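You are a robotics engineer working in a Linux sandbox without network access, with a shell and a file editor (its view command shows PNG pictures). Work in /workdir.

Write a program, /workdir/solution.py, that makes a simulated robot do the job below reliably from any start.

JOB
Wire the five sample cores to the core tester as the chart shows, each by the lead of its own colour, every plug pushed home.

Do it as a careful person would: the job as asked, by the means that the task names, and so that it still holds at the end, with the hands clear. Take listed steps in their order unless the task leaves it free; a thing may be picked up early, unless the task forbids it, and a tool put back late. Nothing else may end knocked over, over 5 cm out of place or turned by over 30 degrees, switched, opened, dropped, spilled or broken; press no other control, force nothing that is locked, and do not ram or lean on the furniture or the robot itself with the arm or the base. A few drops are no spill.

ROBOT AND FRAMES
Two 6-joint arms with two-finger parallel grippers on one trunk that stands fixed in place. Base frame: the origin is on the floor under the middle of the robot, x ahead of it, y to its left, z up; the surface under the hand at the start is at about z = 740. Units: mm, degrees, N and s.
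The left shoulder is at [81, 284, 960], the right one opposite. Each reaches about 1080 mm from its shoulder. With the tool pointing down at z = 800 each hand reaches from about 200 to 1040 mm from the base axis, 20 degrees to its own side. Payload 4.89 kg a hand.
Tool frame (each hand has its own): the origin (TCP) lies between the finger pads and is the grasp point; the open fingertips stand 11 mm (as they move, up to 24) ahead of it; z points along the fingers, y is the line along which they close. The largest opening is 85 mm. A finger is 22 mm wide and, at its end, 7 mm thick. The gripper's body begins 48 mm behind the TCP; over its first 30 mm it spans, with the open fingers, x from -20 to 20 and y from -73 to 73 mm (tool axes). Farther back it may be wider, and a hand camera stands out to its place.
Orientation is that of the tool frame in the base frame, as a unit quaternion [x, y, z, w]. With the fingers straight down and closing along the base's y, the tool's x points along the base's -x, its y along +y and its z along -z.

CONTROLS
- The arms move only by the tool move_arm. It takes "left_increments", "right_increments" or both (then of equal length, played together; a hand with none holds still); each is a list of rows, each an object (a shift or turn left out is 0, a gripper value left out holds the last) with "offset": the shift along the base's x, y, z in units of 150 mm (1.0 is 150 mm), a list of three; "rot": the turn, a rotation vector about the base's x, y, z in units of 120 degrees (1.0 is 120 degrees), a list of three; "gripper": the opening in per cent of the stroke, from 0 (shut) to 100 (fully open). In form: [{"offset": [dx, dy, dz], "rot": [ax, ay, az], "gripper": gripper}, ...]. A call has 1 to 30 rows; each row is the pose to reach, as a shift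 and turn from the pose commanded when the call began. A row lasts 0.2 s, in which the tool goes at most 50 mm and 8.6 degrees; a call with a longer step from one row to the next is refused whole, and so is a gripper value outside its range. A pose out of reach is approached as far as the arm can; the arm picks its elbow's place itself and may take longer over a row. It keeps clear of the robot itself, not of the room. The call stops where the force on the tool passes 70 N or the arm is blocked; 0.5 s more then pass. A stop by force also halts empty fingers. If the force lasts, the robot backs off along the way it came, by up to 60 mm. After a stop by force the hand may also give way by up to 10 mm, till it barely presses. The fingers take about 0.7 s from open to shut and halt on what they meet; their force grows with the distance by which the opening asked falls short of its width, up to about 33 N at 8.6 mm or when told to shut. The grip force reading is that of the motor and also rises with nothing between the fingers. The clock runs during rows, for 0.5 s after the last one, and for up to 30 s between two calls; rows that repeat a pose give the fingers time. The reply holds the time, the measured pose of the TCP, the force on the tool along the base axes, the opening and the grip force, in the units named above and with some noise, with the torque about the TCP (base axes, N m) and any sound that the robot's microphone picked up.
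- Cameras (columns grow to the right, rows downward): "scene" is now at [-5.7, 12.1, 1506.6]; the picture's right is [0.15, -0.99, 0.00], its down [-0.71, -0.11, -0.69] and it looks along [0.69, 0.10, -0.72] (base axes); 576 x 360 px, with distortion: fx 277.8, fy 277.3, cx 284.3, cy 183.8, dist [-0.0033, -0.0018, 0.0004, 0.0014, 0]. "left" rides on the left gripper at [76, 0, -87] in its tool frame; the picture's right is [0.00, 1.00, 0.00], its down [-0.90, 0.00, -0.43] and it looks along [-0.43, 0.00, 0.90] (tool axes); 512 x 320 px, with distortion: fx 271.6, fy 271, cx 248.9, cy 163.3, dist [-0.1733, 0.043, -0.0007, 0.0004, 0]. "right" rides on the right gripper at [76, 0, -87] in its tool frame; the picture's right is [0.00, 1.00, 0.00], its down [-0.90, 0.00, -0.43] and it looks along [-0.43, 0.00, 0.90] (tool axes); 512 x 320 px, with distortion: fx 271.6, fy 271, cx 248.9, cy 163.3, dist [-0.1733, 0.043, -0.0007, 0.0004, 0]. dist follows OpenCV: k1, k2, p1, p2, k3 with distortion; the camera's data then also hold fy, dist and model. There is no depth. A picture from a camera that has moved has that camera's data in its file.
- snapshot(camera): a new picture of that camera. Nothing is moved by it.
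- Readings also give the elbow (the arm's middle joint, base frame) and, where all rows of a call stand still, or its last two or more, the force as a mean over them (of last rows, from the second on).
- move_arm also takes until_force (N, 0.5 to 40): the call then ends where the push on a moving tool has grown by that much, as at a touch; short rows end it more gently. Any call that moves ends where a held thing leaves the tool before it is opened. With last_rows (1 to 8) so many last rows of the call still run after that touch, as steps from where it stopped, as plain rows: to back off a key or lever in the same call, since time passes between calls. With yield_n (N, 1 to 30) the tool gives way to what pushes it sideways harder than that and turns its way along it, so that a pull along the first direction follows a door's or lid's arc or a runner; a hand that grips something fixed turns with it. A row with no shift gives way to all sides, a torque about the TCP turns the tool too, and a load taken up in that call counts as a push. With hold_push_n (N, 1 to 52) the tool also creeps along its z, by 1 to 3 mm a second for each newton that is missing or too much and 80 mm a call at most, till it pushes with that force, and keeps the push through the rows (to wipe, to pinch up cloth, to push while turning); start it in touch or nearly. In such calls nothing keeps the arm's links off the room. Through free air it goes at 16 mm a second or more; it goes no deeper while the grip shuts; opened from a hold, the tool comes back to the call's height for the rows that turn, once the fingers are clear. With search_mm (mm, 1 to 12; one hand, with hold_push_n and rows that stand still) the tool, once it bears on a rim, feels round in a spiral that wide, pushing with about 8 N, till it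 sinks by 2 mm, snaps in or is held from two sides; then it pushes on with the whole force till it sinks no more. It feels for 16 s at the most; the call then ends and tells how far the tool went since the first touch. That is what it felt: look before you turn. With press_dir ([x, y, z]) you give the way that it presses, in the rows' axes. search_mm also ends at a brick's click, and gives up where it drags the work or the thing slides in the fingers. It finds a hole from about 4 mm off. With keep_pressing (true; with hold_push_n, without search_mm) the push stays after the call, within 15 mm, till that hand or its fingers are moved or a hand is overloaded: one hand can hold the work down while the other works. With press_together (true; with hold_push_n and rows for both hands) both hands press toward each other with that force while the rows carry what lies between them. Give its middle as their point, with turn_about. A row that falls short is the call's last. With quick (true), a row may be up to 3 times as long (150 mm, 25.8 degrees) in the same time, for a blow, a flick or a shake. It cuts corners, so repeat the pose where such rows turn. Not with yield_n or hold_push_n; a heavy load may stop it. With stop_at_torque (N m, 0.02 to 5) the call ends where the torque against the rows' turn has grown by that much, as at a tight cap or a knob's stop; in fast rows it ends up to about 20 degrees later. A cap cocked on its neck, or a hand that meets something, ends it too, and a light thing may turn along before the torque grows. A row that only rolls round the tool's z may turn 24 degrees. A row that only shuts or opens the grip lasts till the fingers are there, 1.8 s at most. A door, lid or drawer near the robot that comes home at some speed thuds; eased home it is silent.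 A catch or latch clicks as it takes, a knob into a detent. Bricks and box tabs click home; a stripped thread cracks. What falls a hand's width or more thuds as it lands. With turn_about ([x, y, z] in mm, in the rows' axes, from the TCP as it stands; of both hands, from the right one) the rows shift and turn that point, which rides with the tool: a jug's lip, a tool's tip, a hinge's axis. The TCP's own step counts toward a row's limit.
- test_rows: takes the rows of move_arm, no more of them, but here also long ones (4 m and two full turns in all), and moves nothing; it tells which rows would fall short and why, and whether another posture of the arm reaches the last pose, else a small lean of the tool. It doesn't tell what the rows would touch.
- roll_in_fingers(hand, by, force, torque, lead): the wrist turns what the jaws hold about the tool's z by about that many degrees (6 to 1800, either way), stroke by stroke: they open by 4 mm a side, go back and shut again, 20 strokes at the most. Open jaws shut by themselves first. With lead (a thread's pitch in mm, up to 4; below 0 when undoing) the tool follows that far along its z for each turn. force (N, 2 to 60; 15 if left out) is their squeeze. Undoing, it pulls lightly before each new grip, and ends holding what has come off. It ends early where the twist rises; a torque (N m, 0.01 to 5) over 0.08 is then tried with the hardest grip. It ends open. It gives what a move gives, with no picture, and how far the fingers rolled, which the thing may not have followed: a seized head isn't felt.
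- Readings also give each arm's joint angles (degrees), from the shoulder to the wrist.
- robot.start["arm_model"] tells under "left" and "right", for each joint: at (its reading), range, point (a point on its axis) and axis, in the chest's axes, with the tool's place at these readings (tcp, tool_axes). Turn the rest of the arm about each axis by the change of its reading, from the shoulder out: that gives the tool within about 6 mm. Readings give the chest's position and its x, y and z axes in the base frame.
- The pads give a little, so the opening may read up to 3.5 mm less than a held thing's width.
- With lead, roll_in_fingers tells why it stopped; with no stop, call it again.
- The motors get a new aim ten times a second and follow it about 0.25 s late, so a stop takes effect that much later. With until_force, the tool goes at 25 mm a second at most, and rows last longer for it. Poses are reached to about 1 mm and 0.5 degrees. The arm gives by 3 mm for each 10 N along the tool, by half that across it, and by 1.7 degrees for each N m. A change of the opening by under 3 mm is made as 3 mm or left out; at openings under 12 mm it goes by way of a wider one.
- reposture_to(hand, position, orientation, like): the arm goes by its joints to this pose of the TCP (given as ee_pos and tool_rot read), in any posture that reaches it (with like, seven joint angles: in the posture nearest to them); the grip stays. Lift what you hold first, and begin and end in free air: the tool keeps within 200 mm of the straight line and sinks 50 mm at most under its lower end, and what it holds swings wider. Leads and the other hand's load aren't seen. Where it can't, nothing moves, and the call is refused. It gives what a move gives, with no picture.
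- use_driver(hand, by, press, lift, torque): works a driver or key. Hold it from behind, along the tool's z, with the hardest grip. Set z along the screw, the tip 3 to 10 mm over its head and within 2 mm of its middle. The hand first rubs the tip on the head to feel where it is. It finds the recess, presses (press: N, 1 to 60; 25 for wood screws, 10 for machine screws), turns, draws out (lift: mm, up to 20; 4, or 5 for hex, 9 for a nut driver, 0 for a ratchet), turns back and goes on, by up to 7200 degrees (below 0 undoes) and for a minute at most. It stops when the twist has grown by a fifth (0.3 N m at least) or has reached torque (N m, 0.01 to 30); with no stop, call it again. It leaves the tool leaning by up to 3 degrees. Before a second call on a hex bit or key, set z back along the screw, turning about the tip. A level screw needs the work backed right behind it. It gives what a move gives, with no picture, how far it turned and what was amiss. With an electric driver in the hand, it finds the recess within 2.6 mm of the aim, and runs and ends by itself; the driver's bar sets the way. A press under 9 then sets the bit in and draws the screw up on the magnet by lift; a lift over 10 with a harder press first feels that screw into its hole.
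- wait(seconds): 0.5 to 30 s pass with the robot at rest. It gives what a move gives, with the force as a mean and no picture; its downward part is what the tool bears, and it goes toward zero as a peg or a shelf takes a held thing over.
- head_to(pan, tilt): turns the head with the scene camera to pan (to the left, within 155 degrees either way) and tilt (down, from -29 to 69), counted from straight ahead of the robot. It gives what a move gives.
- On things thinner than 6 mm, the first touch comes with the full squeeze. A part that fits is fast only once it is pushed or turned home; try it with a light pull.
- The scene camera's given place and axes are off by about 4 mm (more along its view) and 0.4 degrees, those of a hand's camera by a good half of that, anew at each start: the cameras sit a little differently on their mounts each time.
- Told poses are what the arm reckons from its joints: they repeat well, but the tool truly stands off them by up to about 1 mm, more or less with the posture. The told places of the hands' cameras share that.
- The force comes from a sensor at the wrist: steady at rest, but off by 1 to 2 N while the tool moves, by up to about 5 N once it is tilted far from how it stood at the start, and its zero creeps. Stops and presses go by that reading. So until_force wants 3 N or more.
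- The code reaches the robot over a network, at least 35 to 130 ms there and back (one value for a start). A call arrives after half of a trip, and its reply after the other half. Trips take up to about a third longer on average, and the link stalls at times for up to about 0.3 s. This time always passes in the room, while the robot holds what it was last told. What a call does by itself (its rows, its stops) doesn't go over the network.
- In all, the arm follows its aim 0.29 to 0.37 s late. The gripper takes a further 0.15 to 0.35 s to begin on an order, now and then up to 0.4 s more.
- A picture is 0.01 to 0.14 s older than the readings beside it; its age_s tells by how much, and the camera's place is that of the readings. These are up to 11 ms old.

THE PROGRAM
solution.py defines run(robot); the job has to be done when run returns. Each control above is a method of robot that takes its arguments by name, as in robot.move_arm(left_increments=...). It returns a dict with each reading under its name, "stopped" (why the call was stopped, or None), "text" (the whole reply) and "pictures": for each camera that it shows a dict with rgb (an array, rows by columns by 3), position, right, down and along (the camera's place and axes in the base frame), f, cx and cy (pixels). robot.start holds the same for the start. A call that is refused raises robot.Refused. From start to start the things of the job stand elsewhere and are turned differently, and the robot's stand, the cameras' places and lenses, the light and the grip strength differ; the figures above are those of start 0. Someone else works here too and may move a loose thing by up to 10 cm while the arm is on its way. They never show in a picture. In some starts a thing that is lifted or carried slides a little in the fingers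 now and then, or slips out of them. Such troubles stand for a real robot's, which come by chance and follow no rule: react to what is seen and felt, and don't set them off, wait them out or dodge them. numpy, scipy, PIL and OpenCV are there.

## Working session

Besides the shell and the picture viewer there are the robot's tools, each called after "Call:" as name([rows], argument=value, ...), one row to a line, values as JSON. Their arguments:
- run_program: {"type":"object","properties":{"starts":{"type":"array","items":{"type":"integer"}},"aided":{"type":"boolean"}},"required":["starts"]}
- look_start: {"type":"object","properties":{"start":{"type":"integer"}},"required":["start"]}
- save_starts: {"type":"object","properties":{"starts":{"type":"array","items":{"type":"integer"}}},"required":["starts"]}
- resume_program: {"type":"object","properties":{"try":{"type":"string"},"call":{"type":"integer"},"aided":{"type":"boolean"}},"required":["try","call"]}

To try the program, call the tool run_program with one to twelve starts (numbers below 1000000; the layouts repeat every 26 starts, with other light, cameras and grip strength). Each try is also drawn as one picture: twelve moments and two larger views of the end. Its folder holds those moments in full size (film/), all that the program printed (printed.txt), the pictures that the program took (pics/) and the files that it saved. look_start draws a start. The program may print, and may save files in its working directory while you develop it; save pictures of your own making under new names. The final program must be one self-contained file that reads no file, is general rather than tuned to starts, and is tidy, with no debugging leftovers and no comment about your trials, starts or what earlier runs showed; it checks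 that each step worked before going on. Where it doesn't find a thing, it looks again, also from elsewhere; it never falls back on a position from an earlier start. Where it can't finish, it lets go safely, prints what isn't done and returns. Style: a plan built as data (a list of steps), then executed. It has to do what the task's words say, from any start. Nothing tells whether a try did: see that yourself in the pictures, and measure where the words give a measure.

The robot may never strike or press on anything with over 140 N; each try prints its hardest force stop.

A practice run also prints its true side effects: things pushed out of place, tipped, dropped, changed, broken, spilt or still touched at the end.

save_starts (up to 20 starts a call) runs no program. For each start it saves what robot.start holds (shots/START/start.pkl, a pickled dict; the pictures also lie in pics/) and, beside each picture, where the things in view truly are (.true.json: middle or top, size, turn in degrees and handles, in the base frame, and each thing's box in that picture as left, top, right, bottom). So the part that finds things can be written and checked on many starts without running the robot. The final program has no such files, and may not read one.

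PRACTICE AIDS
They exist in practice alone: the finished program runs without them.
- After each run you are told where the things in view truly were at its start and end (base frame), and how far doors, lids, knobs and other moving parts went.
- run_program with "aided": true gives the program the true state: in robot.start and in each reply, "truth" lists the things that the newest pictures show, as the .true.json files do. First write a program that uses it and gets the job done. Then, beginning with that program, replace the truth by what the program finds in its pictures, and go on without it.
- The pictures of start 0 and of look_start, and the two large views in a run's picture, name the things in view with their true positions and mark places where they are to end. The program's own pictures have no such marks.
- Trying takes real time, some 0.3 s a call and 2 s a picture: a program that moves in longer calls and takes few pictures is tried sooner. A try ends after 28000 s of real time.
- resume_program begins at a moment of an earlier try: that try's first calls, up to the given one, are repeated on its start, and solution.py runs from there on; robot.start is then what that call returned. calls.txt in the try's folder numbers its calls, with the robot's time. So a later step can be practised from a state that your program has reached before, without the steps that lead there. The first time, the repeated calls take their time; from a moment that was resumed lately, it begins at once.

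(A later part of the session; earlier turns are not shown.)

```bash
cd /workdir; ls; ls tries 2>/dev/null | tail -15; cat dev/parts/5_job.py
```

```text
dev
pics
runs
shots
solution.py
start0
tmp


# ---------------------------------------------------------------- the steps

# Where a pin feels for its socket: up, left.
PROBES = [(0, 0), (0, 0), (2.8, 0), (-2.8, 0), (0, 2.5), (0, -2.5), (5.6, 0), (-5.6, 0)]
# The way of the held plug while a hanging lead is laid out, counted from the free plug: along, up, dip.
LAYING = [(60, 507, -25), (141, 471, -25), (225, 430, -23), (295, 377, -21), (354, 314, -17), (403, 241, -13),
          (444, 159, -9), (476, 67, -3)]


class Job:
    """What is known about the bench, and the steps that can be taken. The left hand serves the sample."""

    def __init__(self, robot):
        self.rig = Rig(robot)
        self.boxes = self.cores = self.bench = self.survey = None
        self.held, self.taken = {}, {}
        self.moves = Counter()
        self.survey_is_fresh = False
        self.doubts, self.extra_pushes = None, Counter()
        self.unsure, self.strained, self.not_home = set(), set(), set()

    # ---- looking

    def spot_boxes(self):
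        found = {}
        for x, y in ((740, 40), (740, 200), (740, -120), (640, 40), (820, 40)):
            self.rig.travel({hand: [pose_at(x, y + 150 * SIDE[hand], 890, pitch=25)] for hand in HANDS}, opening=OPEN)
            for hand in set(HANDS) - set(found):
                box, score = spot_box(self.rig.look(hand), POLARITY[hand])
                if score > 3.3:
                    found[hand] = box
            if len(found) == 2:
                return found
        raise Setback("the sample and the tester were not both found")

    def measure_boxes(self):
        """Find the sockets, and with them how the hands' cameras sit."""
        rig = self.rig
        pads, views = {hand: [] for hand in HANDS}, {hand: [] for hand in HANDS}
        rig.travel({hand: [pose_at(660, 40 + 250 * SIDE[hand], 900, pitch=-28)] for hand in HANDS}, opening=OPEN)
        for opening in (OPEN, 26):
            rig.set_opening(HANDS, opening)
            for hand in HANDS:
                pads[hand].append((rig.look_in_tool_frame(hand), rig.width(hand)))
        rough = self.spot_boxes()
        for back, left, z, pitch in ((135, 0, 890, 25), (45, 35, 860, 20), (45, -35, 860, 20), (60, 0, 835, 35)):
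            rig.travel({hand: [Pose(box.middle - back * box.inward + left * box.leftward, box.yaw, pitch).at_height(z)]
                        for hand, box in rough.items()})
            for hand in HANDS:
                views[hand].append(rig.look(hand))
        rig.travel({hand: [rig.pose(hand).at_height(CRUISE)] for hand in HANDS})
        fits = {hand: calibrate(pads[hand], views[hand], rough[hand], POLARITY[hand]) for hand in HANDS}
        if min(agreement for _, _, agreement in fits.values()) < 0.7:
            raise Setback("the sockets could not be measured")
        self.boxes = {}
        for hand, (error, box, _) in fits.items():
            rig.camera_error[hand], rig.height_error[hand] = error, box.middle[2] - TABLE - SOCKET_HEIGHT
            self.boxes[hand] = Box(box.middle - rig.height_error[hand] * UP, box.yaw)
            view = views[hand][0].shifted(error)
            ground = np.median(view.rgb[bench_mask(view, [box])], axis=0)
            rig.white[hand] = ground / ground.mean()
        self.cores = core_sockets(views["left"][0].shifted(fits["left"][0]), fits["left"][1])

    def read_chart(self):
        """Look at the chart over the boxes until the readings agree."""
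        rig, front, votes = self.rig, front_of(self.boxes), Counter()
        for ahead, left, z, pitch in ((35, 0, 1090, 37), (20, -110, 1110, 34), (20, 110, 1110, 34), (0, 0, 1130, 28)):
            x, y, _ = front + [ahead, left, 0]
            poses = {hand: pose_at(x, y + 115 * SIDE[hand], z, pitch=pitch) for hand in HANDS}
            rig.travel({hand: [rig.pose(hand).at_height(z), pose] for hand, pose in poses.items()}, opening=OPEN)
            votes.update(filter(None, (chart_channels(rig.look(hand), front) for hand in HANDS)))
            for channels, count in votes.most_common(1):
                if count >= 2 + 2 * (votes.total() - count):
                    self.bench = Bench(self.boxes, self.cores, channels)
                    print("The chart shows", ", ".join(f"{c} to {n + 1}" for c, n in zip(COLOURS, channels)) + ".")
                    return
        raise Setback("the chart could not be read")

    def sight(self, hand):
        return Sight(self.rig.look(hand), self.bench.boxes.values())

    def survey_bench(self):
        """Find the loose leads. Where a plug is missing, look again from elsewhere, and into its sockets."""
        rig, bench, sights = self.rig, self.bench, []
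        for spots in (((-22, 230), (-177, 230)), ((-177, 430), (-22, 430), (-22, 110), (-177, 110))):
            for ahead, aside in spots:
                poses = {hand: Pose(bench.front + [ahead, aside * SIDE[hand], 0], pitch=-8) for hand in HANDS}
                rig.travel({hand: [rig.pose(hand).at_height(950), pose.at_height(950)] for hand, pose in poses.items()},
                           opening=GRIP_OPENING)
                sights += [self.sight(hand) for hand in HANDS]
            self.survey = Survey(sights, bench.front, {colour: 2 - len(bench.seated[colour]) for colour in COLOURS})
            missing = [colour for colour in COLOURS if len(self.survey.plugs[colour]) + len(bench.seated[colour]) < 2]
            if not missing:
                break
        else:
            for (colour, hand), out in self.look_at_sockets().items():
                if colour in missing and out is not None:
                    bench.seated[colour].add(hand)
        self.survey_is_fresh = True

    def look_at_sockets(self):
        """For each colour and hand, how far the plug stands out of its socket, or None where none is seen."""
        rig, bench = self.rig, self.bench
        rig.travel({hand: [Pose(box.middle - 20 * box.inward, box.yaw).at_height(CRUISE + 15)]
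                    for hand, box in bench.boxes.items()}, opening=OPEN)
        views = {hand: rig.look(hand) for hand in HANDS}
        return {(colour, hand): standing_out(views[hand], bench.home(colour, hand))
                for colour in COLOURS for hand in HANDS}

    def inspect(self):
        """Note the plugs that need another push, with how far they stand out.

        These do not look home, or were not heard to snap in, or, at the end, may have been pulled by another lead.
        """
        suspects = self.unsure if self.bench.loose else self.unsure | self.strained
        seen = {(colour, hand): out for (colour, hand), out in self.look_at_sockets().items()
                if hand in self.bench.seated[colour]}
        self.not_home = {end for end, out in seen.items() if out is None or out > 3.2}
        self.doubts = {end: out or 0.0 for end, out in seen.items()
                       if self.extra_pushes[end] < 2 and (out is None or out > 2.2 or end in suspects)}
        self.unsure.clear()

    # ---- taking plugs

    def aside(self, hand):
        """Where an idle hand is out of the other one's way."""
        return Pose(self.bench.front + [-250, 540 * SIDE[hand], 0]).at_height(CRUISE + 80)

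    def hover(self, poses):
        """Bring hands down to poses over the bench."""
        poses = {hand: poses.get(hand) or self.aside(hand) for hand in HANDS}
        self.survey_is_fresh = False
        self.rig.travel({hand: [pose.at_height(max(CRUISE + 20, pose.position[2])), pose]
                         for hand, pose in poses.items()}, opening=GRIP_OPENING)

    def viewpoint(self, plug):
        """A pose just over a plug, and a little ahead so that the fingers do not hide it."""
        pose = drawn_back(self.bench.grasp(plug, self.bench.roll_for(plug)), HOVER)
        return next((ahead for ahead in (pose.moved(step * plug.axis) for step in (22, 14))
                     if self.bench.clearance(ahead) > 0), pose)

    def locate(self, hand, plug):
        for seen in self.sight(hand).plugs(plug.colour):
            if distance(seen, plug) < 20 and seen.axis @ plug.axis > 0.9 and self.bench.roll_for(seen) is not None:
                return seen
        raise self.failure(plug, "is not where it was seen")

    def failure(self, plug, reason):
        """Note the place where a plug could not be taken well."""
        self.bench.failed.append(plug)
        return Setback(f"the {plug.colour} plug {reason}")

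    def close_on(self, hand, plug, roll=0, raised=0.0, tolerance=2.0):
        """Reach down over a plug and shut the fingers; returns how far above the bench's limit they stayed."""
        rig, pose = self.rig, self.bench.grasp(plug, roll, raised)
        spread = (GRIP_OPENING / 2 - PLUG_RADIUS) * np.sin(np.radians(abs(roll)))
        rig.move({hand: [pose.moved(spread * UP)]}, until_force=4)
        short = max(rig.pose(hand).position[2] - pose.position[2] - spread, 0)
        if raised + short > tolerance:
            raise self.failure(plug, "has something in the way beside it")
        settle = short if short > 1.2 else -0.04 * abs(roll)
        rig.move({hand: [pose.moved(settle * UP)]}, opening=0, rest=3)
        if not self.has_plug(hand):
            raise self.failure(plug, f"is not held alone: the fingers shut to {rig.width(hand):.0f} mm")
        return raised + short

    def has_plug(self, hand):
        return 11 < self.rig.width(hand) < 14.3

    def note_grip(self, hand, plug):
        """Note how a plug sits in the fingers, which have centred it between them."""
        pose = self.rig.pose(hand)
        self.held[hand], self.taken[hand] = Grip(plug.colour, pose.local(plug.middle) * [1, 0, 1], pose.pitch), plug

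    def pick_up(self, plugs):
        """Grip one plug of a lead as well as can be, or both of them firmly."""
        bench, plugs = self.bench, dict(plugs)
        self.hover({hand: self.viewpoint(plug) for hand, plug in plugs.items()})
        for hand in sorted(plugs, key=lambda hand: -abs(bench.roll_for(plugs[hand]))):
            plug = self.locate(hand, plugs[hand])
            roll, clutter = bench.roll_for(plug), Planner(bench, self.survey).clutter(plug.colour)
            upright = abs(roll) <= UPRIGHT_ROLL
            raised = OVER_CABLE if upright and finger_room(plug, clutter) < 1 else 0.0
            self.rig.travel({hand: [drawn_back(bench.grasp(plug, roll, raised), HOVER - 5)]})
            raised = self.close_on(hand, plug, roll, raised, HIGHEST_PINCH if upright else 2.0)
            if len(plugs) == 2 and (raised > 2 or abs(roll) > FIRM_ROLL):
                place = bench.firm_spot(plug, roll, plugs[OTHER[hand]], clutter if upright else NOTHING)
                if place is None:
                    raise self.failure(plug, "has no room beside it")
                self.regrip(hand, plug, place, roll, 12 if upright else 1)
                plug = place
            plugs[hand] = plug
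        for hand, plug in plugs.items():
            self.note_grip(hand, plug)

    def regrip(self, hand, plug, place, roll, lift):
        """Shift a plug that is held only by its upper half to a place with room, and grip it anew."""
        rig, start = self.rig, self.rig.pose(hand)
        end = start.moved(place.middle - plug.middle)
        rig.travel({hand: [start.moved(lift * UP), end.moved(lift * UP), end.moved(UP)]}, stride=8)
        if not self.has_plug(hand):
            raise self.failure(plug, "slipped while it was shifted")
        rig.set_opening([hand], GRIP_OPENING)
        roll = np.clip(roll, -FIRM_ROLL, FIRM_ROLL)
        rig.travel({hand: [self.bench.grasp(place, roll).moved(2 * UP)]})
        self.close_on(hand, place, roll)

    def take_seated(self, colour, hand, out):
        """Grip a plug that stands so far out of its socket."""
        home = self.bench.home(colour, hand)
        plug = replace(home, middle=home.at(-out))
        self.hover({hand: drawn_back(self.bench.grasp(plug), HOVER)})
        try:
            self.close_on(hand, plug, tolerance=3.0)
        finally:
            if self.rig.width(hand) < 14.3:
                self.bench.seated[colour].discard(hand)
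        self.note_grip(hand, plug)

    # ---- moving plugs

    def middle_of(self, hand):
        return self.rig.pose(hand).placed(self.held[hand].middle)

    def check_held(self):
        for hand, grip in self.held.items():
            if not self.has_plug(hand):
                raise Setback(f"the {grip.colour} plug slipped out of the {hand} hand")

    def convey(self, paths, **options):
        """Move hands with their plugs, which have to stay in the fingers."""
        self.rig.travel(paths, **options)
        self.check_held()

    def tug(self, paths, force=7):
        """Move the plugs as far as their lead follows easily; returns whether they got there."""
        stopped = self.rig.move(paths, until_force=force)
        if stopped:
            self.strained.update((colour, hand) for colour in COLOURS for hand in self.bench.seated[colour])
        self.check_held()
        return not stopped

    def lift(self, height):
        """Raise the plugs, giving the cable a little slack."""
        poses = {hand: self.rig.pose(hand) for hand in self.held}
        self.convey({hand: [drawn_back(pose, height).moved(-4 * heading(pose.yaw))] for hand, pose in poses.items()},
                    stride=15)

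    def back_off(self):
        """Draw the plugs back along their axes, out of their sockets if they are in."""
        poses = {hand: self.rig.pose(hand) for hand in self.held}
        self.rig.move({hand: [pose.moved(-30 * heading(pose.yaw))] for hand, pose in poses.items()}, stride=3)

    def above(self, hand, place, height=25):
        return self.held[hand].pose(place.middle + height * UP, yaw_of(place.axis), self.bench.roll_for(place) or 0)

    def drag_to(self, hand, place):
        """Take one plug to a place over the bench; its lead follows."""
        self.moves[place.colour] += 1
        self.tug({hand: [self.above(hand, place)]}, 8)

    def lay_afresh(self, hand, place):
        """Lift a lead by one plug until it hangs free, and lay it out toward a place.

        The free pin first scrapes the bench, which stops the swinging.
        """
        self.moves[place.colour] += 1
        foot, yaw = place.at(10 - LEAD_LENGTH), yaw_of(place.axis)
        scraping, *arc = [self.held[hand].pose(foot + along * place.axis + up * UP, yaw, dip=dip)
                          for along, up, dip in LAYING]
        start, top = self.rig.pose(hand), scraping.moved(28 * UP)
        halfway = replace(start, position=(start.position + top.position) / 2, roll=0.0)
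        if not self.tug({hand: [halfway, top]}, 10):
            raise Setback(f"the {place.colour} lead is held back")
        self.convey({hand: [scraping]}, stride=2)
        self.rig.rest(3)
        self.convey({hand: arc}, stride=15)
        self.tug({hand: [self.above(hand, place)]}, 8)

    def put_down(self):
        for hand in self.held:
            pose = self.rig.pose(hand)
            self.rig.move({hand: [pose.moved((LYING + 0.5 - self.middle_of(hand)[2]) * UP)]}, until_force=4)
        self.let_go()

    def let_go(self):
        """Open the fingers and take the hands up and away."""
        rig = self.rig
        low = [hand for hand in HANDS if hand in self.held or rig.pose(hand).position[2] < CRUISE - 20]
        self.held = {}
        self.withdraw(low)

    def withdraw(self, hands):
        self.rig.set_opening(hands, GRIP_OPENING)
        backs = {hand: drawn_back(self.rig.pose(hand), HOVER) for hand in hands}
        self.rig.move({hand: [pose, pose.at_height(max(CRUISE, pose.position[2]))] for hand, pose in backs.items()},
                      stride=25)

    def draw_clear(self):
        """Stretch a lead along the boxes, draw it out from under the wired ones and raise it over them.

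        It is bent into its loop only well inside the bench, in case another lead rides on it.
        """
        bench, loop = self.bench, self.bench.loops[self.held["left"].colour]
        middles = np.array([self.middle_of(hand) for hand in HANDS])
        apex = min([bench.loops[colour].apex for colour in bench.wired], default=np.inf)
        x, y = min(middles[:, 0].mean(), bench.front[0] - 90), middles[:, 1].mean()
        low = [(x, y, LYING + 55)]
        if middles[:, 0].max() > apex - 20:
            x = max(min(x, apex - 60), bench.front[0] - 285)
            low.append((x, y, LYING + 55))
        high = [(x, y, LYING + 130), (bench.front[0] - 120, loop.centre[1], LYING + 170)]
        if self.tug({hand: self.stretched(hand, low) for hand in HANDS}):
            self.tug({hand: [*self.stretched(hand, high), self.before_socket(hand, 120, 130)] for hand in HANDS})

    def stretched(self, hand, centres):
        """The poses in which a hand holds its end of a lead that is stretched from left to right."""
        end = [0, SIDE[hand] * (LEAD_LENGTH / 2 - 9), 0]
        return [self.held[hand].pose(np.add(centre, end), 90 * SIDE[hand]) for centre in centres]

    def before_socket(self, hand, back, up=0.0, left=0.0, dip=0.0):
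        """The pose in which the middle of the plug in a hand is so far from its socket."""
        grip, box = self.held[hand], self.bench.boxes[hand]
        middle = self.bench.sockets[grip.colour][hand] - back * box.inward + up * UP + left * box.leftward
        return grip.pose(middle, box.yaw, dip=dip)

    def measure_grips(self):
        """See how the plugs sit in the fingers, against two stretches of bench."""
        views = {hand: [] for hand in self.held}
        for back, up in ((135, 50), (105, 40)):
            self.convey({hand: [self.before_socket(hand, back, up, dip=grip.pitch + 12)]
                         for hand, grip in self.held.items()}, until_force=12)
            for hand in self.held:
                views[hand].append(self.rig.look_in_tool_frame(hand))
        for hand, grip in self.held.items():
            middle, pitch = fit_held_plug(views[hand], grip.middle, grip.pitch)
            usable = max(pitch, 2.0)
            self.held[hand] = Grip(grip.colour, middle + PIN_TIP * (level_axis(pitch) - level_axis(usable)), usable)
            if usable - pitch > 9 or self.bench.clearance(self.before_socket(hand, HOME)) < -3:
                raise Setback(f"the {grip.colour} plug sits badly in the {hand} hand")

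    def line_up(self):
        self.convey({hand: [self.before_socket(hand, PIN_TIP + 11, 30), self.before_socket(hand, PIN_TIP + 11)]
                     for hand in self.held}, stride=12)

    # ---- plugging in

    def feel_for_socket(self, hand):
        """Enter the pin into its socket; where it meets the panel instead, try a little beside that."""
        rig, inward = self.rig, self.bench.boxes[hand].inward
        for attempt, (up, left) in enumerate(PROBES):
            if attempt:
                start = self.before_socket(hand, PIN_TIP + 6, up, left)
                back = rig.pose(hand).moved((start.position - rig.pose(hand).position) @ inward * inward)
                self.convey({hand: [back, start]})
            stopped = rig.move({hand: [self.before_socket(hand, PIN_TIP - 8.5, up, left)]}, stride=1.4, until_force=12)
            self.check_held()
            if not stopped or self.depth(hand) > (3.3 if attempt else 5.5):
                return
            if not attempt:
                self.learn_from_touch(hand)
        raise Setback(f"the {hand} hand did not find the socket")

    def learn_from_touch(self, hand):
        """The pin is on the panel: that tells the plug's place along the line of sight, which the camera does not."""
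        grip = self.held[hand]
        sight = unit(grip.middle - self.rig.mount[hand])
        excess = self.depth(hand) / (sight @ level_axis(grip.pitch))
        self.held[hand] = replace(grip, middle=grip.middle - excess * sight)

    def depth(self, hand):
        """How far the pin is in its socket."""
        way = self.middle_of(hand) - self.bench.sockets[self.held[hand].colour][hand]
        return way @ self.bench.boxes[hand].inward + PIN_TIP

    def push_home(self, hand):
        """Push until the plug snaps in, then ease off."""
        rig, inward = self.rig, self.bench.boxes[hand].inward.tolist()
        for force in (26, 36):
            rig.move({hand: [rig.pose(hand)]}, hold_push_n=force, press_dir=inward, rest=8)
            snapped = rig.heard_snap()
            if snapped:
                break
        rig.move({hand: [rig.pose(hand)]}, hold_push_n=3, press_dir=inward, rest=5)
        self.check_held()
        if not snapped and self.depth(hand) < PIN_TIP - HOME - 7:
            raise Setback(f"the plug in the {hand} hand did not go in")
        if not snapped and not self.extra_pushes[self.held[hand].colour, hand]:
            self.unsure.add((self.held[hand].colour, hand))

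    def count_extra_push(self, colour, hand):
        self.doubts = None
        self.extra_pushes[colour, hand] += 1
        self.strained.discard((colour, hand))
        self.not_home.discard((colour, hand))

    def leave_seated(self):
        for hand, grip in self.held.items():
            self.bench.seated[grip.colour].add(hand)
        self.bench.failed.clear()
        self.doubts = None
        self.let_go()
        if self.unsure:
            raise Setback("a plug was not heard to snap in")

    # ---- ending and starting over

    def holding(self):
        """The hands that still have something between their fingers."""
        return [hand for hand in self.held if self.rig.width(hand) > 2.5]

    def take_empty_hands_away(self):
        empty = [hand for hand in self.held if hand not in self.holding()]
        self.held = {hand: self.held[hand] for hand in self.holding()}
        self.withdraw(empty)
        self.rig.move({hand: [self.aside(hand)] for hand in empty})

    def carry_back(self):
        """Take the plugs back to the bench, and note that it did not go well from there."""
        places = {hand: self.resting_place(hand) for hand in self.held}
        self.bench.failed += places.values()
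        poses = {hand: self.rig.pose(hand) for hand in self.held}
        self.rig.move({hand: [poses[hand].at_height(max(poses[hand].position[2], 850)), self.above(hand, place, 85),
                              self.above(hand, place)] for hand, place in places.items()}, until_force=15)

    def resting_place(self, hand):
        """Where a plug was picked up; for one that came out of a socket, the bench beside the boxes."""
        plug = self.taken[hand]
        beside = self.bench.front * [1, 1, 0] + [-190, 250 * SIDE[hand], LYING]
        return plug if plug.middle[2] < LYING + 5 else Plug(plug.colour, beside, heading(90 * SIDE[hand]))

    def park(self):
        y = self.bench.front[1] if self.bench else 0
        self.rig.move({hand: [self.rig.pose(hand).at_height(1000), pose_at(690, y + 170 * SIDE[hand], 1020, pitch=12)]
                       for hand in HANDS}, opening=OPEN)


# ---------------------------------------------------------------- the plan

MAX_PLANS, PATIENCE, MAX_MOVES = 70, 4, 8
Step = namedtuple("Step", "action arguments", defaults=[()])


def wiring_steps(job, colour):
    plugs = sorted(job.survey.plugs[colour], key=lambda plug: -plug.middle[1])
    return [Step(job.pick_up, (dict(zip(HANDS, plugs)),)),
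            Step(job.lift, (40,)),
            Step(job.draw_clear),
            Step(job.measure_grips),
            Step(job.line_up),
            *[Step(action, (hand,)) for action in (job.feel_for_socket, job.push_home) for hand in HANDS],
            Step(job.leave_seated)]


def moving_steps(job, move):
    hand = job.bench.hand_for(move.handle)
    return [Step(job.pick_up, ({hand: move.handle},)),
            Step(job.lift, (25,)),
            Step(job.lay_afresh if move.afresh else job.drag_to, (hand, move.place)),
            Step(job.put_down)]


def unplugging_steps(job, planner, colour, hand):
    return [Step(job.take_seated, (colour, hand, 0.0)),
            Step(job.back_off),
            Step(job.lift, (60,)),
            Step(job.lay_afresh, (hand, planner.best_lane(job.bench.home(colour, hand), hand))),
            Step(job.put_down)]


def pressing_steps(job, colour, hand, out):
    return [Step(job.count_extra_push, (colour, hand)),
            Step(job.take_seated, (colour, hand, out)),
            Step(job.push_home, (hand,)),
            Step(job.leave_seated)]


def make_plan(job):
    """The steps that can be planned from what is known now; none when there is nothing more to do."""
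    bench = job.bench
    if bench is None:
        return [Step(job.read_chart)] if job.boxes else [Step(job.measure_boxes), Step(job.read_chart)]
    finished = not bench.loose
    if job.unsure or finished and job.doubts is None:
        return [Step(job.inspect)]
    if job.doubts or finished:
        return [step for end, out in job.doubts.items() for step in pressing_steps(job, *end, out)]
    if not job.survey_is_fresh:
        return [Step(job.survey_bench)]
    planner, plugs = Planner(bench, job.survey), job.survey.plugs
    for colour in planner.order:
        if bench.seated[colour] and job.moves[colour] < MAX_MOVES:
            return unplugging_steps(job, planner, colour, *bench.seated[colour])
    for colour in planner.order:
        limit = PATIENCE if planner.is_possible(plugs[colour]) else MAX_MOVES
        move = not planner.is_ready(plugs[colour]) and job.moves[colour] < limit and planner.best_move(colour)
        if move:
            return moving_steps(job, move)
    return next((wiring_steps(job, colour) for colour in planner.order if planner.is_possible(plugs[colour])), [])


def recovery_steps(job):
    """The steps that empty the hands. A lead that has lost one hand may hang off the bench, so it is hoisted."""
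    holding = job.holding()
    if not holding:
        return [Step(job.let_go)]
    carry = Step(job.carry_back)
    if len(holding) < len(job.held):
        hand = holding[0]
        carry = Step(job.lay_afresh, (hand, Planner(job.bench, job.survey).best_lane(job.taken[hand], hand)))
    return [Step(job.take_empty_hands_away), Step(job.back_off), carry, Step(job.put_down)]


def execute(plan):
    """Take the steps of a plan; returns whether all of them worked."""
    for step in plan:
        try:
            step.action(*step.arguments)
        except Setback as setback:
            print(f"{step.action.__name__}: {setback}")
            return False
    return True


def run(robot):
    job = Job(robot)
    for _ in range(MAX_PLANS):
        plan = make_plan(job)
        if not plan:
            break
        if not execute(plan) and not any(execute(recovery_steps(job)) for _ in range(2)):
            execute([Step(job.let_go)])
    execute([Step(job.park)])
    undone = [f"the {colour} lead is not wired" for colour in (job.bench.loose if job.bench else COLOURS)]
    undone += [f"the {hand} plug of the {colour} lead does not look home" for colour, hand in sorted(job.not_home)]
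    print(f"Not done: {'; '.join(undone)}." if undone else "All five cores are wired.")
```

```bash
cd /workdir; cat dev/parts/3_motion.py; cat dev/resume.py; cat dev/trial.py
```

```text
# ---------------------------------------------------------------- the robot

class Setback(Exception):
    """A step did not work out."""


@dataclass(frozen=True)
class Pose:
    """A pose of the TCP. Pitch tips the fingers forward along the yaw; roll turns about that heading."""
    position: np.ndarray
    yaw: float = 0.0
    pitch: float = 0.0
    roll: float = 0.0

    @property
    def axes(self):
        turn = Rotation.from_euler("ZXY", [self.yaw, self.roll, -self.pitch], degrees=True)
        return turn.as_matrix() * [-1, 1, -1]

    @property
    def angles(self):
        return np.array([self.yaw, self.pitch, self.roll])

    def local(self, points):
        return (points - self.position) @ self.axes

    def placed(self, points):
        return self.position + points @ self.axes.T

    def moved(self, shift):
        return replace(self, position=self.position + shift)

    def at_height(self, z):
        return self.moved((z - self.position[2]) * UP)

    def toward(self, other, share):
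        return Pose(self.position + share * (other.position - self.position),
                    *(self.angles + share * (other.angles - self.angles)))


def pose_at(x, y, z, yaw=0.0, pitch=0.0):
    return Pose(np.array([x, y, z], float), yaw, pitch)


def wrist_yaw(hand, yaw):
    """A heading as an angle within the turn that this hand uses."""
    return wrap(yaw - 45 * SIDE[hand]) + 45 * SIDE[hand]


def overreach(hand, pose):
    """By how much the upper arm and forearm would have to stretch beyond their ease to hold a pose."""
    tool = pose.axes[:, 2]
    wrist = pose.position - 242 * tool - [60, 420 * SIDE[hand], 960]
    bearing = yaw_of(wrist) + SIDE[hand] * np.degrees(np.arcsin(min(133 / np.hypot(*wrist[:2]), 1)))
    joint = wrist - 100 * unit(np.cross(tool, heading(bearing + 90)))
    return np.hypot(joint @ heading(bearing), joint[2]) - 810


def within_reach(hand, pose):
    """The pose, drawn toward the shoulder if need be, with its yaw in the wrist's range."""
    toward = unit((np.array([60, 290 * SIDE[hand], 0]) - pose.position) * [1, 1, 0])
    return replace(pose.moved(max(overreach(hand, pose), 0) * 1.1 * toward), yaw=wrist_yaw(hand, pose.yaw))


class Rig:
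    """The two hands and their cameras."""

    def __init__(self, robot):
        self.robot, self.readings = robot, robot.start
        self.camera_error = {hand: np.zeros(6) for hand in HANDS}
        self.white = {hand: np.ones(3, np.float32) for hand in HANDS}
        self.height_error = {hand: 0.0 for hand in HANDS}
        self.mount = {hand: self.pose(hand).local(robot.start["pictures"][hand]["position"]) for hand in HANDS}

    def pose(self, hand):
        axes = Rotation.from_quat(self.readings[hand + "_tool_rot"]).as_matrix() * [-1, 1, -1]
        yaw, roll, pitch = Rotation.from_matrix(axes).as_euler("ZXY", degrees=True)
        position = self.readings[hand + "_ee_pos"] - self.height_error[hand] * UP
        return Pose(position, wrist_yaw(hand, yaw), -pitch, roll)

    def width(self, hand):
        return self.readings[hand + "_width"]

    def force(self, hand):
        return np.array(self.readings[hand + "_ft_force"], float)

    def move(self, paths, opening=None, stride=40.0, rest=0, **options):
        """Take hands through their lists of poses together; returns why the robot stopped, or None."""
        ways = {hand: [self.pose(hand), *(within_reach(hand, pose) for pose in path)] for hand, path in paths.items()}
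        rows = {hand: [] for hand in ways}
        for legs in zip(*(zip(way, way[1:]) for way in ways.values())):
            count = max(max(np.linalg.norm(b.position - a.position) / stride, np.abs(b.angles - a.angles).sum() / 8)
                        for a, b in legs)
            shares = np.linspace(0, 1, int(count) + 2)[1:]
            for hand, (a, b) in zip(ways, legs):
                rows[hand] += [a.toward(b, share) for share in shares]
        rows = {hand: poses + poses[-1:] * rest for hand, poses in rows.items()}
        origins = {hand: way[0] for hand, way in ways.items()}
        for first in range(0, max(map(len, rows.values()), default=0), 30):
            parts = {hand: poses[first:first + 30] for hand, poses in rows.items()}
            increments = {hand + "_increments": [self.row(origins[hand], pose, opening) for pose in part]
                          for hand, part in parts.items()}
            try:
                self.readings = self.robot.move_arm(**increments, **options)
            except self.robot.Refused as refusal:
                raise Setback(f"a move was refused: {refusal}") from None
            if self.readings["stopped"]:
                return self.readings["stopped"]
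            origins = {hand: part[-1] for hand, part in parts.items()}
        return None

    @staticmethod
    def row(origin, pose, opening):
        turn = Rotation.from_matrix(pose.axes @ origin.axes.T).as_rotvec(degrees=True)
        row = {"offset": ((pose.position - origin.position) / 150).tolist(), "rot": (turn / 120).tolist()}
        return row if opening is None else {**row, "gripper": opening / 0.85}

    def travel(self, paths, **options):
        """A move through free air, which has to arrive."""
        stopped = self.move(paths, **options)
        if stopped:
            raise Setback(stopped)
        for hand, path in paths.items():
            if np.linalg.norm(self.pose(hand).position - within_reach(hand, path[-1]).position) > 12:
                raise Setback(f"the {hand} hand fell short")

    def set_opening(self, hands, opening):
        self.move({hand: [self.pose(hand)] for hand in hands}, opening=opening, rest=4)

    def rest(self, seconds):
        self.readings = self.robot.wait(seconds=seconds)

    def heard_snap(self):
        return any(line.startswith("heard") and "snap" in line for line in self.readings["text"].splitlines())

    def look(self, hand):
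        view = View.of(self.robot.snapshot(camera=hand)["pictures"][hand])
        view = replace(view, rgb=view.rgb / self.white[hand], position=self.pose(hand).placed(self.mount[hand]))
        return view.shifted(self.camera_error[hand])

    def look_in_tool_frame(self, hand):
        view, pose = self.look(hand), self.pose(hand)
        return replace(view, position=pose.local(view.position), axes=pose.axes.T @ view.axes)
"""Rebuilds a Job in the middle of a spied run."""
import sys,pickle; sys.path.insert(0,'/workdir/dev')
from load import *; from spy import Spy,plugs_of
def job_at(robot,run,n,wired=()):
    cal=pickle.load(open(f'/workdir/runs/{run}/cal.pkl','rb')); e=pickle.load(open(f'/workdir/runs/{run}/spy.pkl','rb'))[n-1]
    spy=Spy(robot); job=Job.__new__(Job); rig=Rig.__new__(Rig)
    rig.robot,rig.readings,rig.camera_error,rig.white,rig.mount,rig.height_error=spy,robot.start,cal['err'],cal['white'],cal['mount'],cal['height']
    init=Rig.__init__; Rig.__init__=lambda s,r:None; Job.__init__(job,robot); Rig.__init__=init
    job.rig=rig; job.boxes=cal['boxes']; job.bench=Bench(cal['boxes'],(1,3,4,0,2),range(5))
    for c in wired: job.bench.seated[c]=set(HANDS)
    job.held={h:Grip(*g) for h,g in e['held'].items()}; spy.job=job
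    return job,spy
def lead(spy,c):
    T=spy.truth; T=T['things'] if isinstance(T,dict) else T
    x=[x for x in T if x['name']==c+' test lead']
    return (np.array(x[0]['centre']),np.array(x[0]['corners'])) if x else (None,None)
"""Practice wrapper: runs the built program through the spy and tags each call with the step that made it."""
import sys,pickle,traceback,time; sys.path.insert(0,'/workdir/dev')
import load as L, numpy as np, shutil
from spy import Spy
def run(robot):
    spy=Spy(robot); shutil.copy('/workdir/dev/built.py','built.py'); T=open('trace.txt','w'); spy.stack=[]; spy.extra=[]
    import json; from dataclasses import replace
    F=json.load(open('/workdir/dev/faults.json')); key='%.0f'%robot.start['left_ee_pos'][0]; print('key',key,file=T); todo=list(F.get(key,[]))
    if F.get('invert'):
        f0=L.Survey.lies_on; L.Survey.lies_on=lambda self,a,b: f0(self,b,a)
    def inject(job,name):
        if not todo or todo[0][0]!=name or len(job.held)<todo[0][3]: return
        _,kind,hand,_=todo.pop(0); hands=[h for h in job.held if hand in(h,'any')]
        print('   FAULT',name,kind,hands,file=T,flush=True)
        if kind=='drop':
            job.rig.set_opening(hands,24); job.rig.set_opening(hands,0)
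        elif kind in('pull','pullknown'):
            job.rig.move({h:[job.rig.pose(h).moved(np.array([-40.,0,0]))] for h in hands},stride=3); job.rig.set_opening(hands,24)
            if kind=='pullknown':
                for h in hands: del job.held[h]
        elif kind=='strain':
            job.strained.update((c,h) for c in L.COLOURS for h in job.bench.seated[c])
        elif kind!='skip':
            for h in hands: g=job.held[h]; job.held[h]=replace(g,middle=g.middle+np.array(kind,float))
    def wrapm(cls,name):
        f=getattr(cls,name)
        def g(self,*a,**k):
            spy.stack.append(name); spy.job=self
            if len(spy.stack)==1: print('#%d t=%.0f'%(spy.n,spy.last['time_s']),name,*[{h:(p.colour,p.middle[:2].round(),round(L.yaw_of(p.axis))) for h,p in x.items()} if isinstance(x,dict) else (x.middle[:2].round() if isinstance(x,L.Plug) else '' if isinstance(x,L.Survey) else x) for x in a],file=T,flush=True)
            try:
                out=f(self,*a,**k)
                if len(spy.stack)==1: inject(self,name)
                return out
            except L.Setback as e:
                if len(spy.stack)==1: print('   SETBACK',e,file=T,flush=True)
                raise
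            finally:
                spy.stack.pop()
                if name=='read_chart' and self.bench: pickle.dump(dict(boxes=self.bench.boxes,sockets=self.bench.sockets,err=self.rig.camera_error,white=self.rig.white,mount=self.rig.mount,height=self.rig.height_error),open('cal.pkl','wb'))
                if name=='measure_grips': print('    grips',{h:(g.middle.round(1).tolist(),round(g.pitch)) for h,g in self.held.items()},file=T,flush=True)
                if name=='inspect': print('    doubts',self.doubts,file=T,flush=True)
                if name=='survey_bench' and self.survey: print('   ',{c:[(p.middle[:2].round().astype(int).tolist(),round(p.score,2)) for p in P] for c,P in self.survey.plugs.items() if P},file=T,flush=True)
        g.__name__=name; setattr(cls,name,g)
    for name,f in list(vars(L.Job).items()):
        if callable(f) and not name.startswith('_') and name not in('has_plug','middle_of','before_socket','depth','check_held','viewpoint','above','resting_place','note_grip','sight','convey','failure','tug','holding','aside','stretched'): wrapm(L.Job,name)
    try: L.run(spy)
    finally: spy.save()
```

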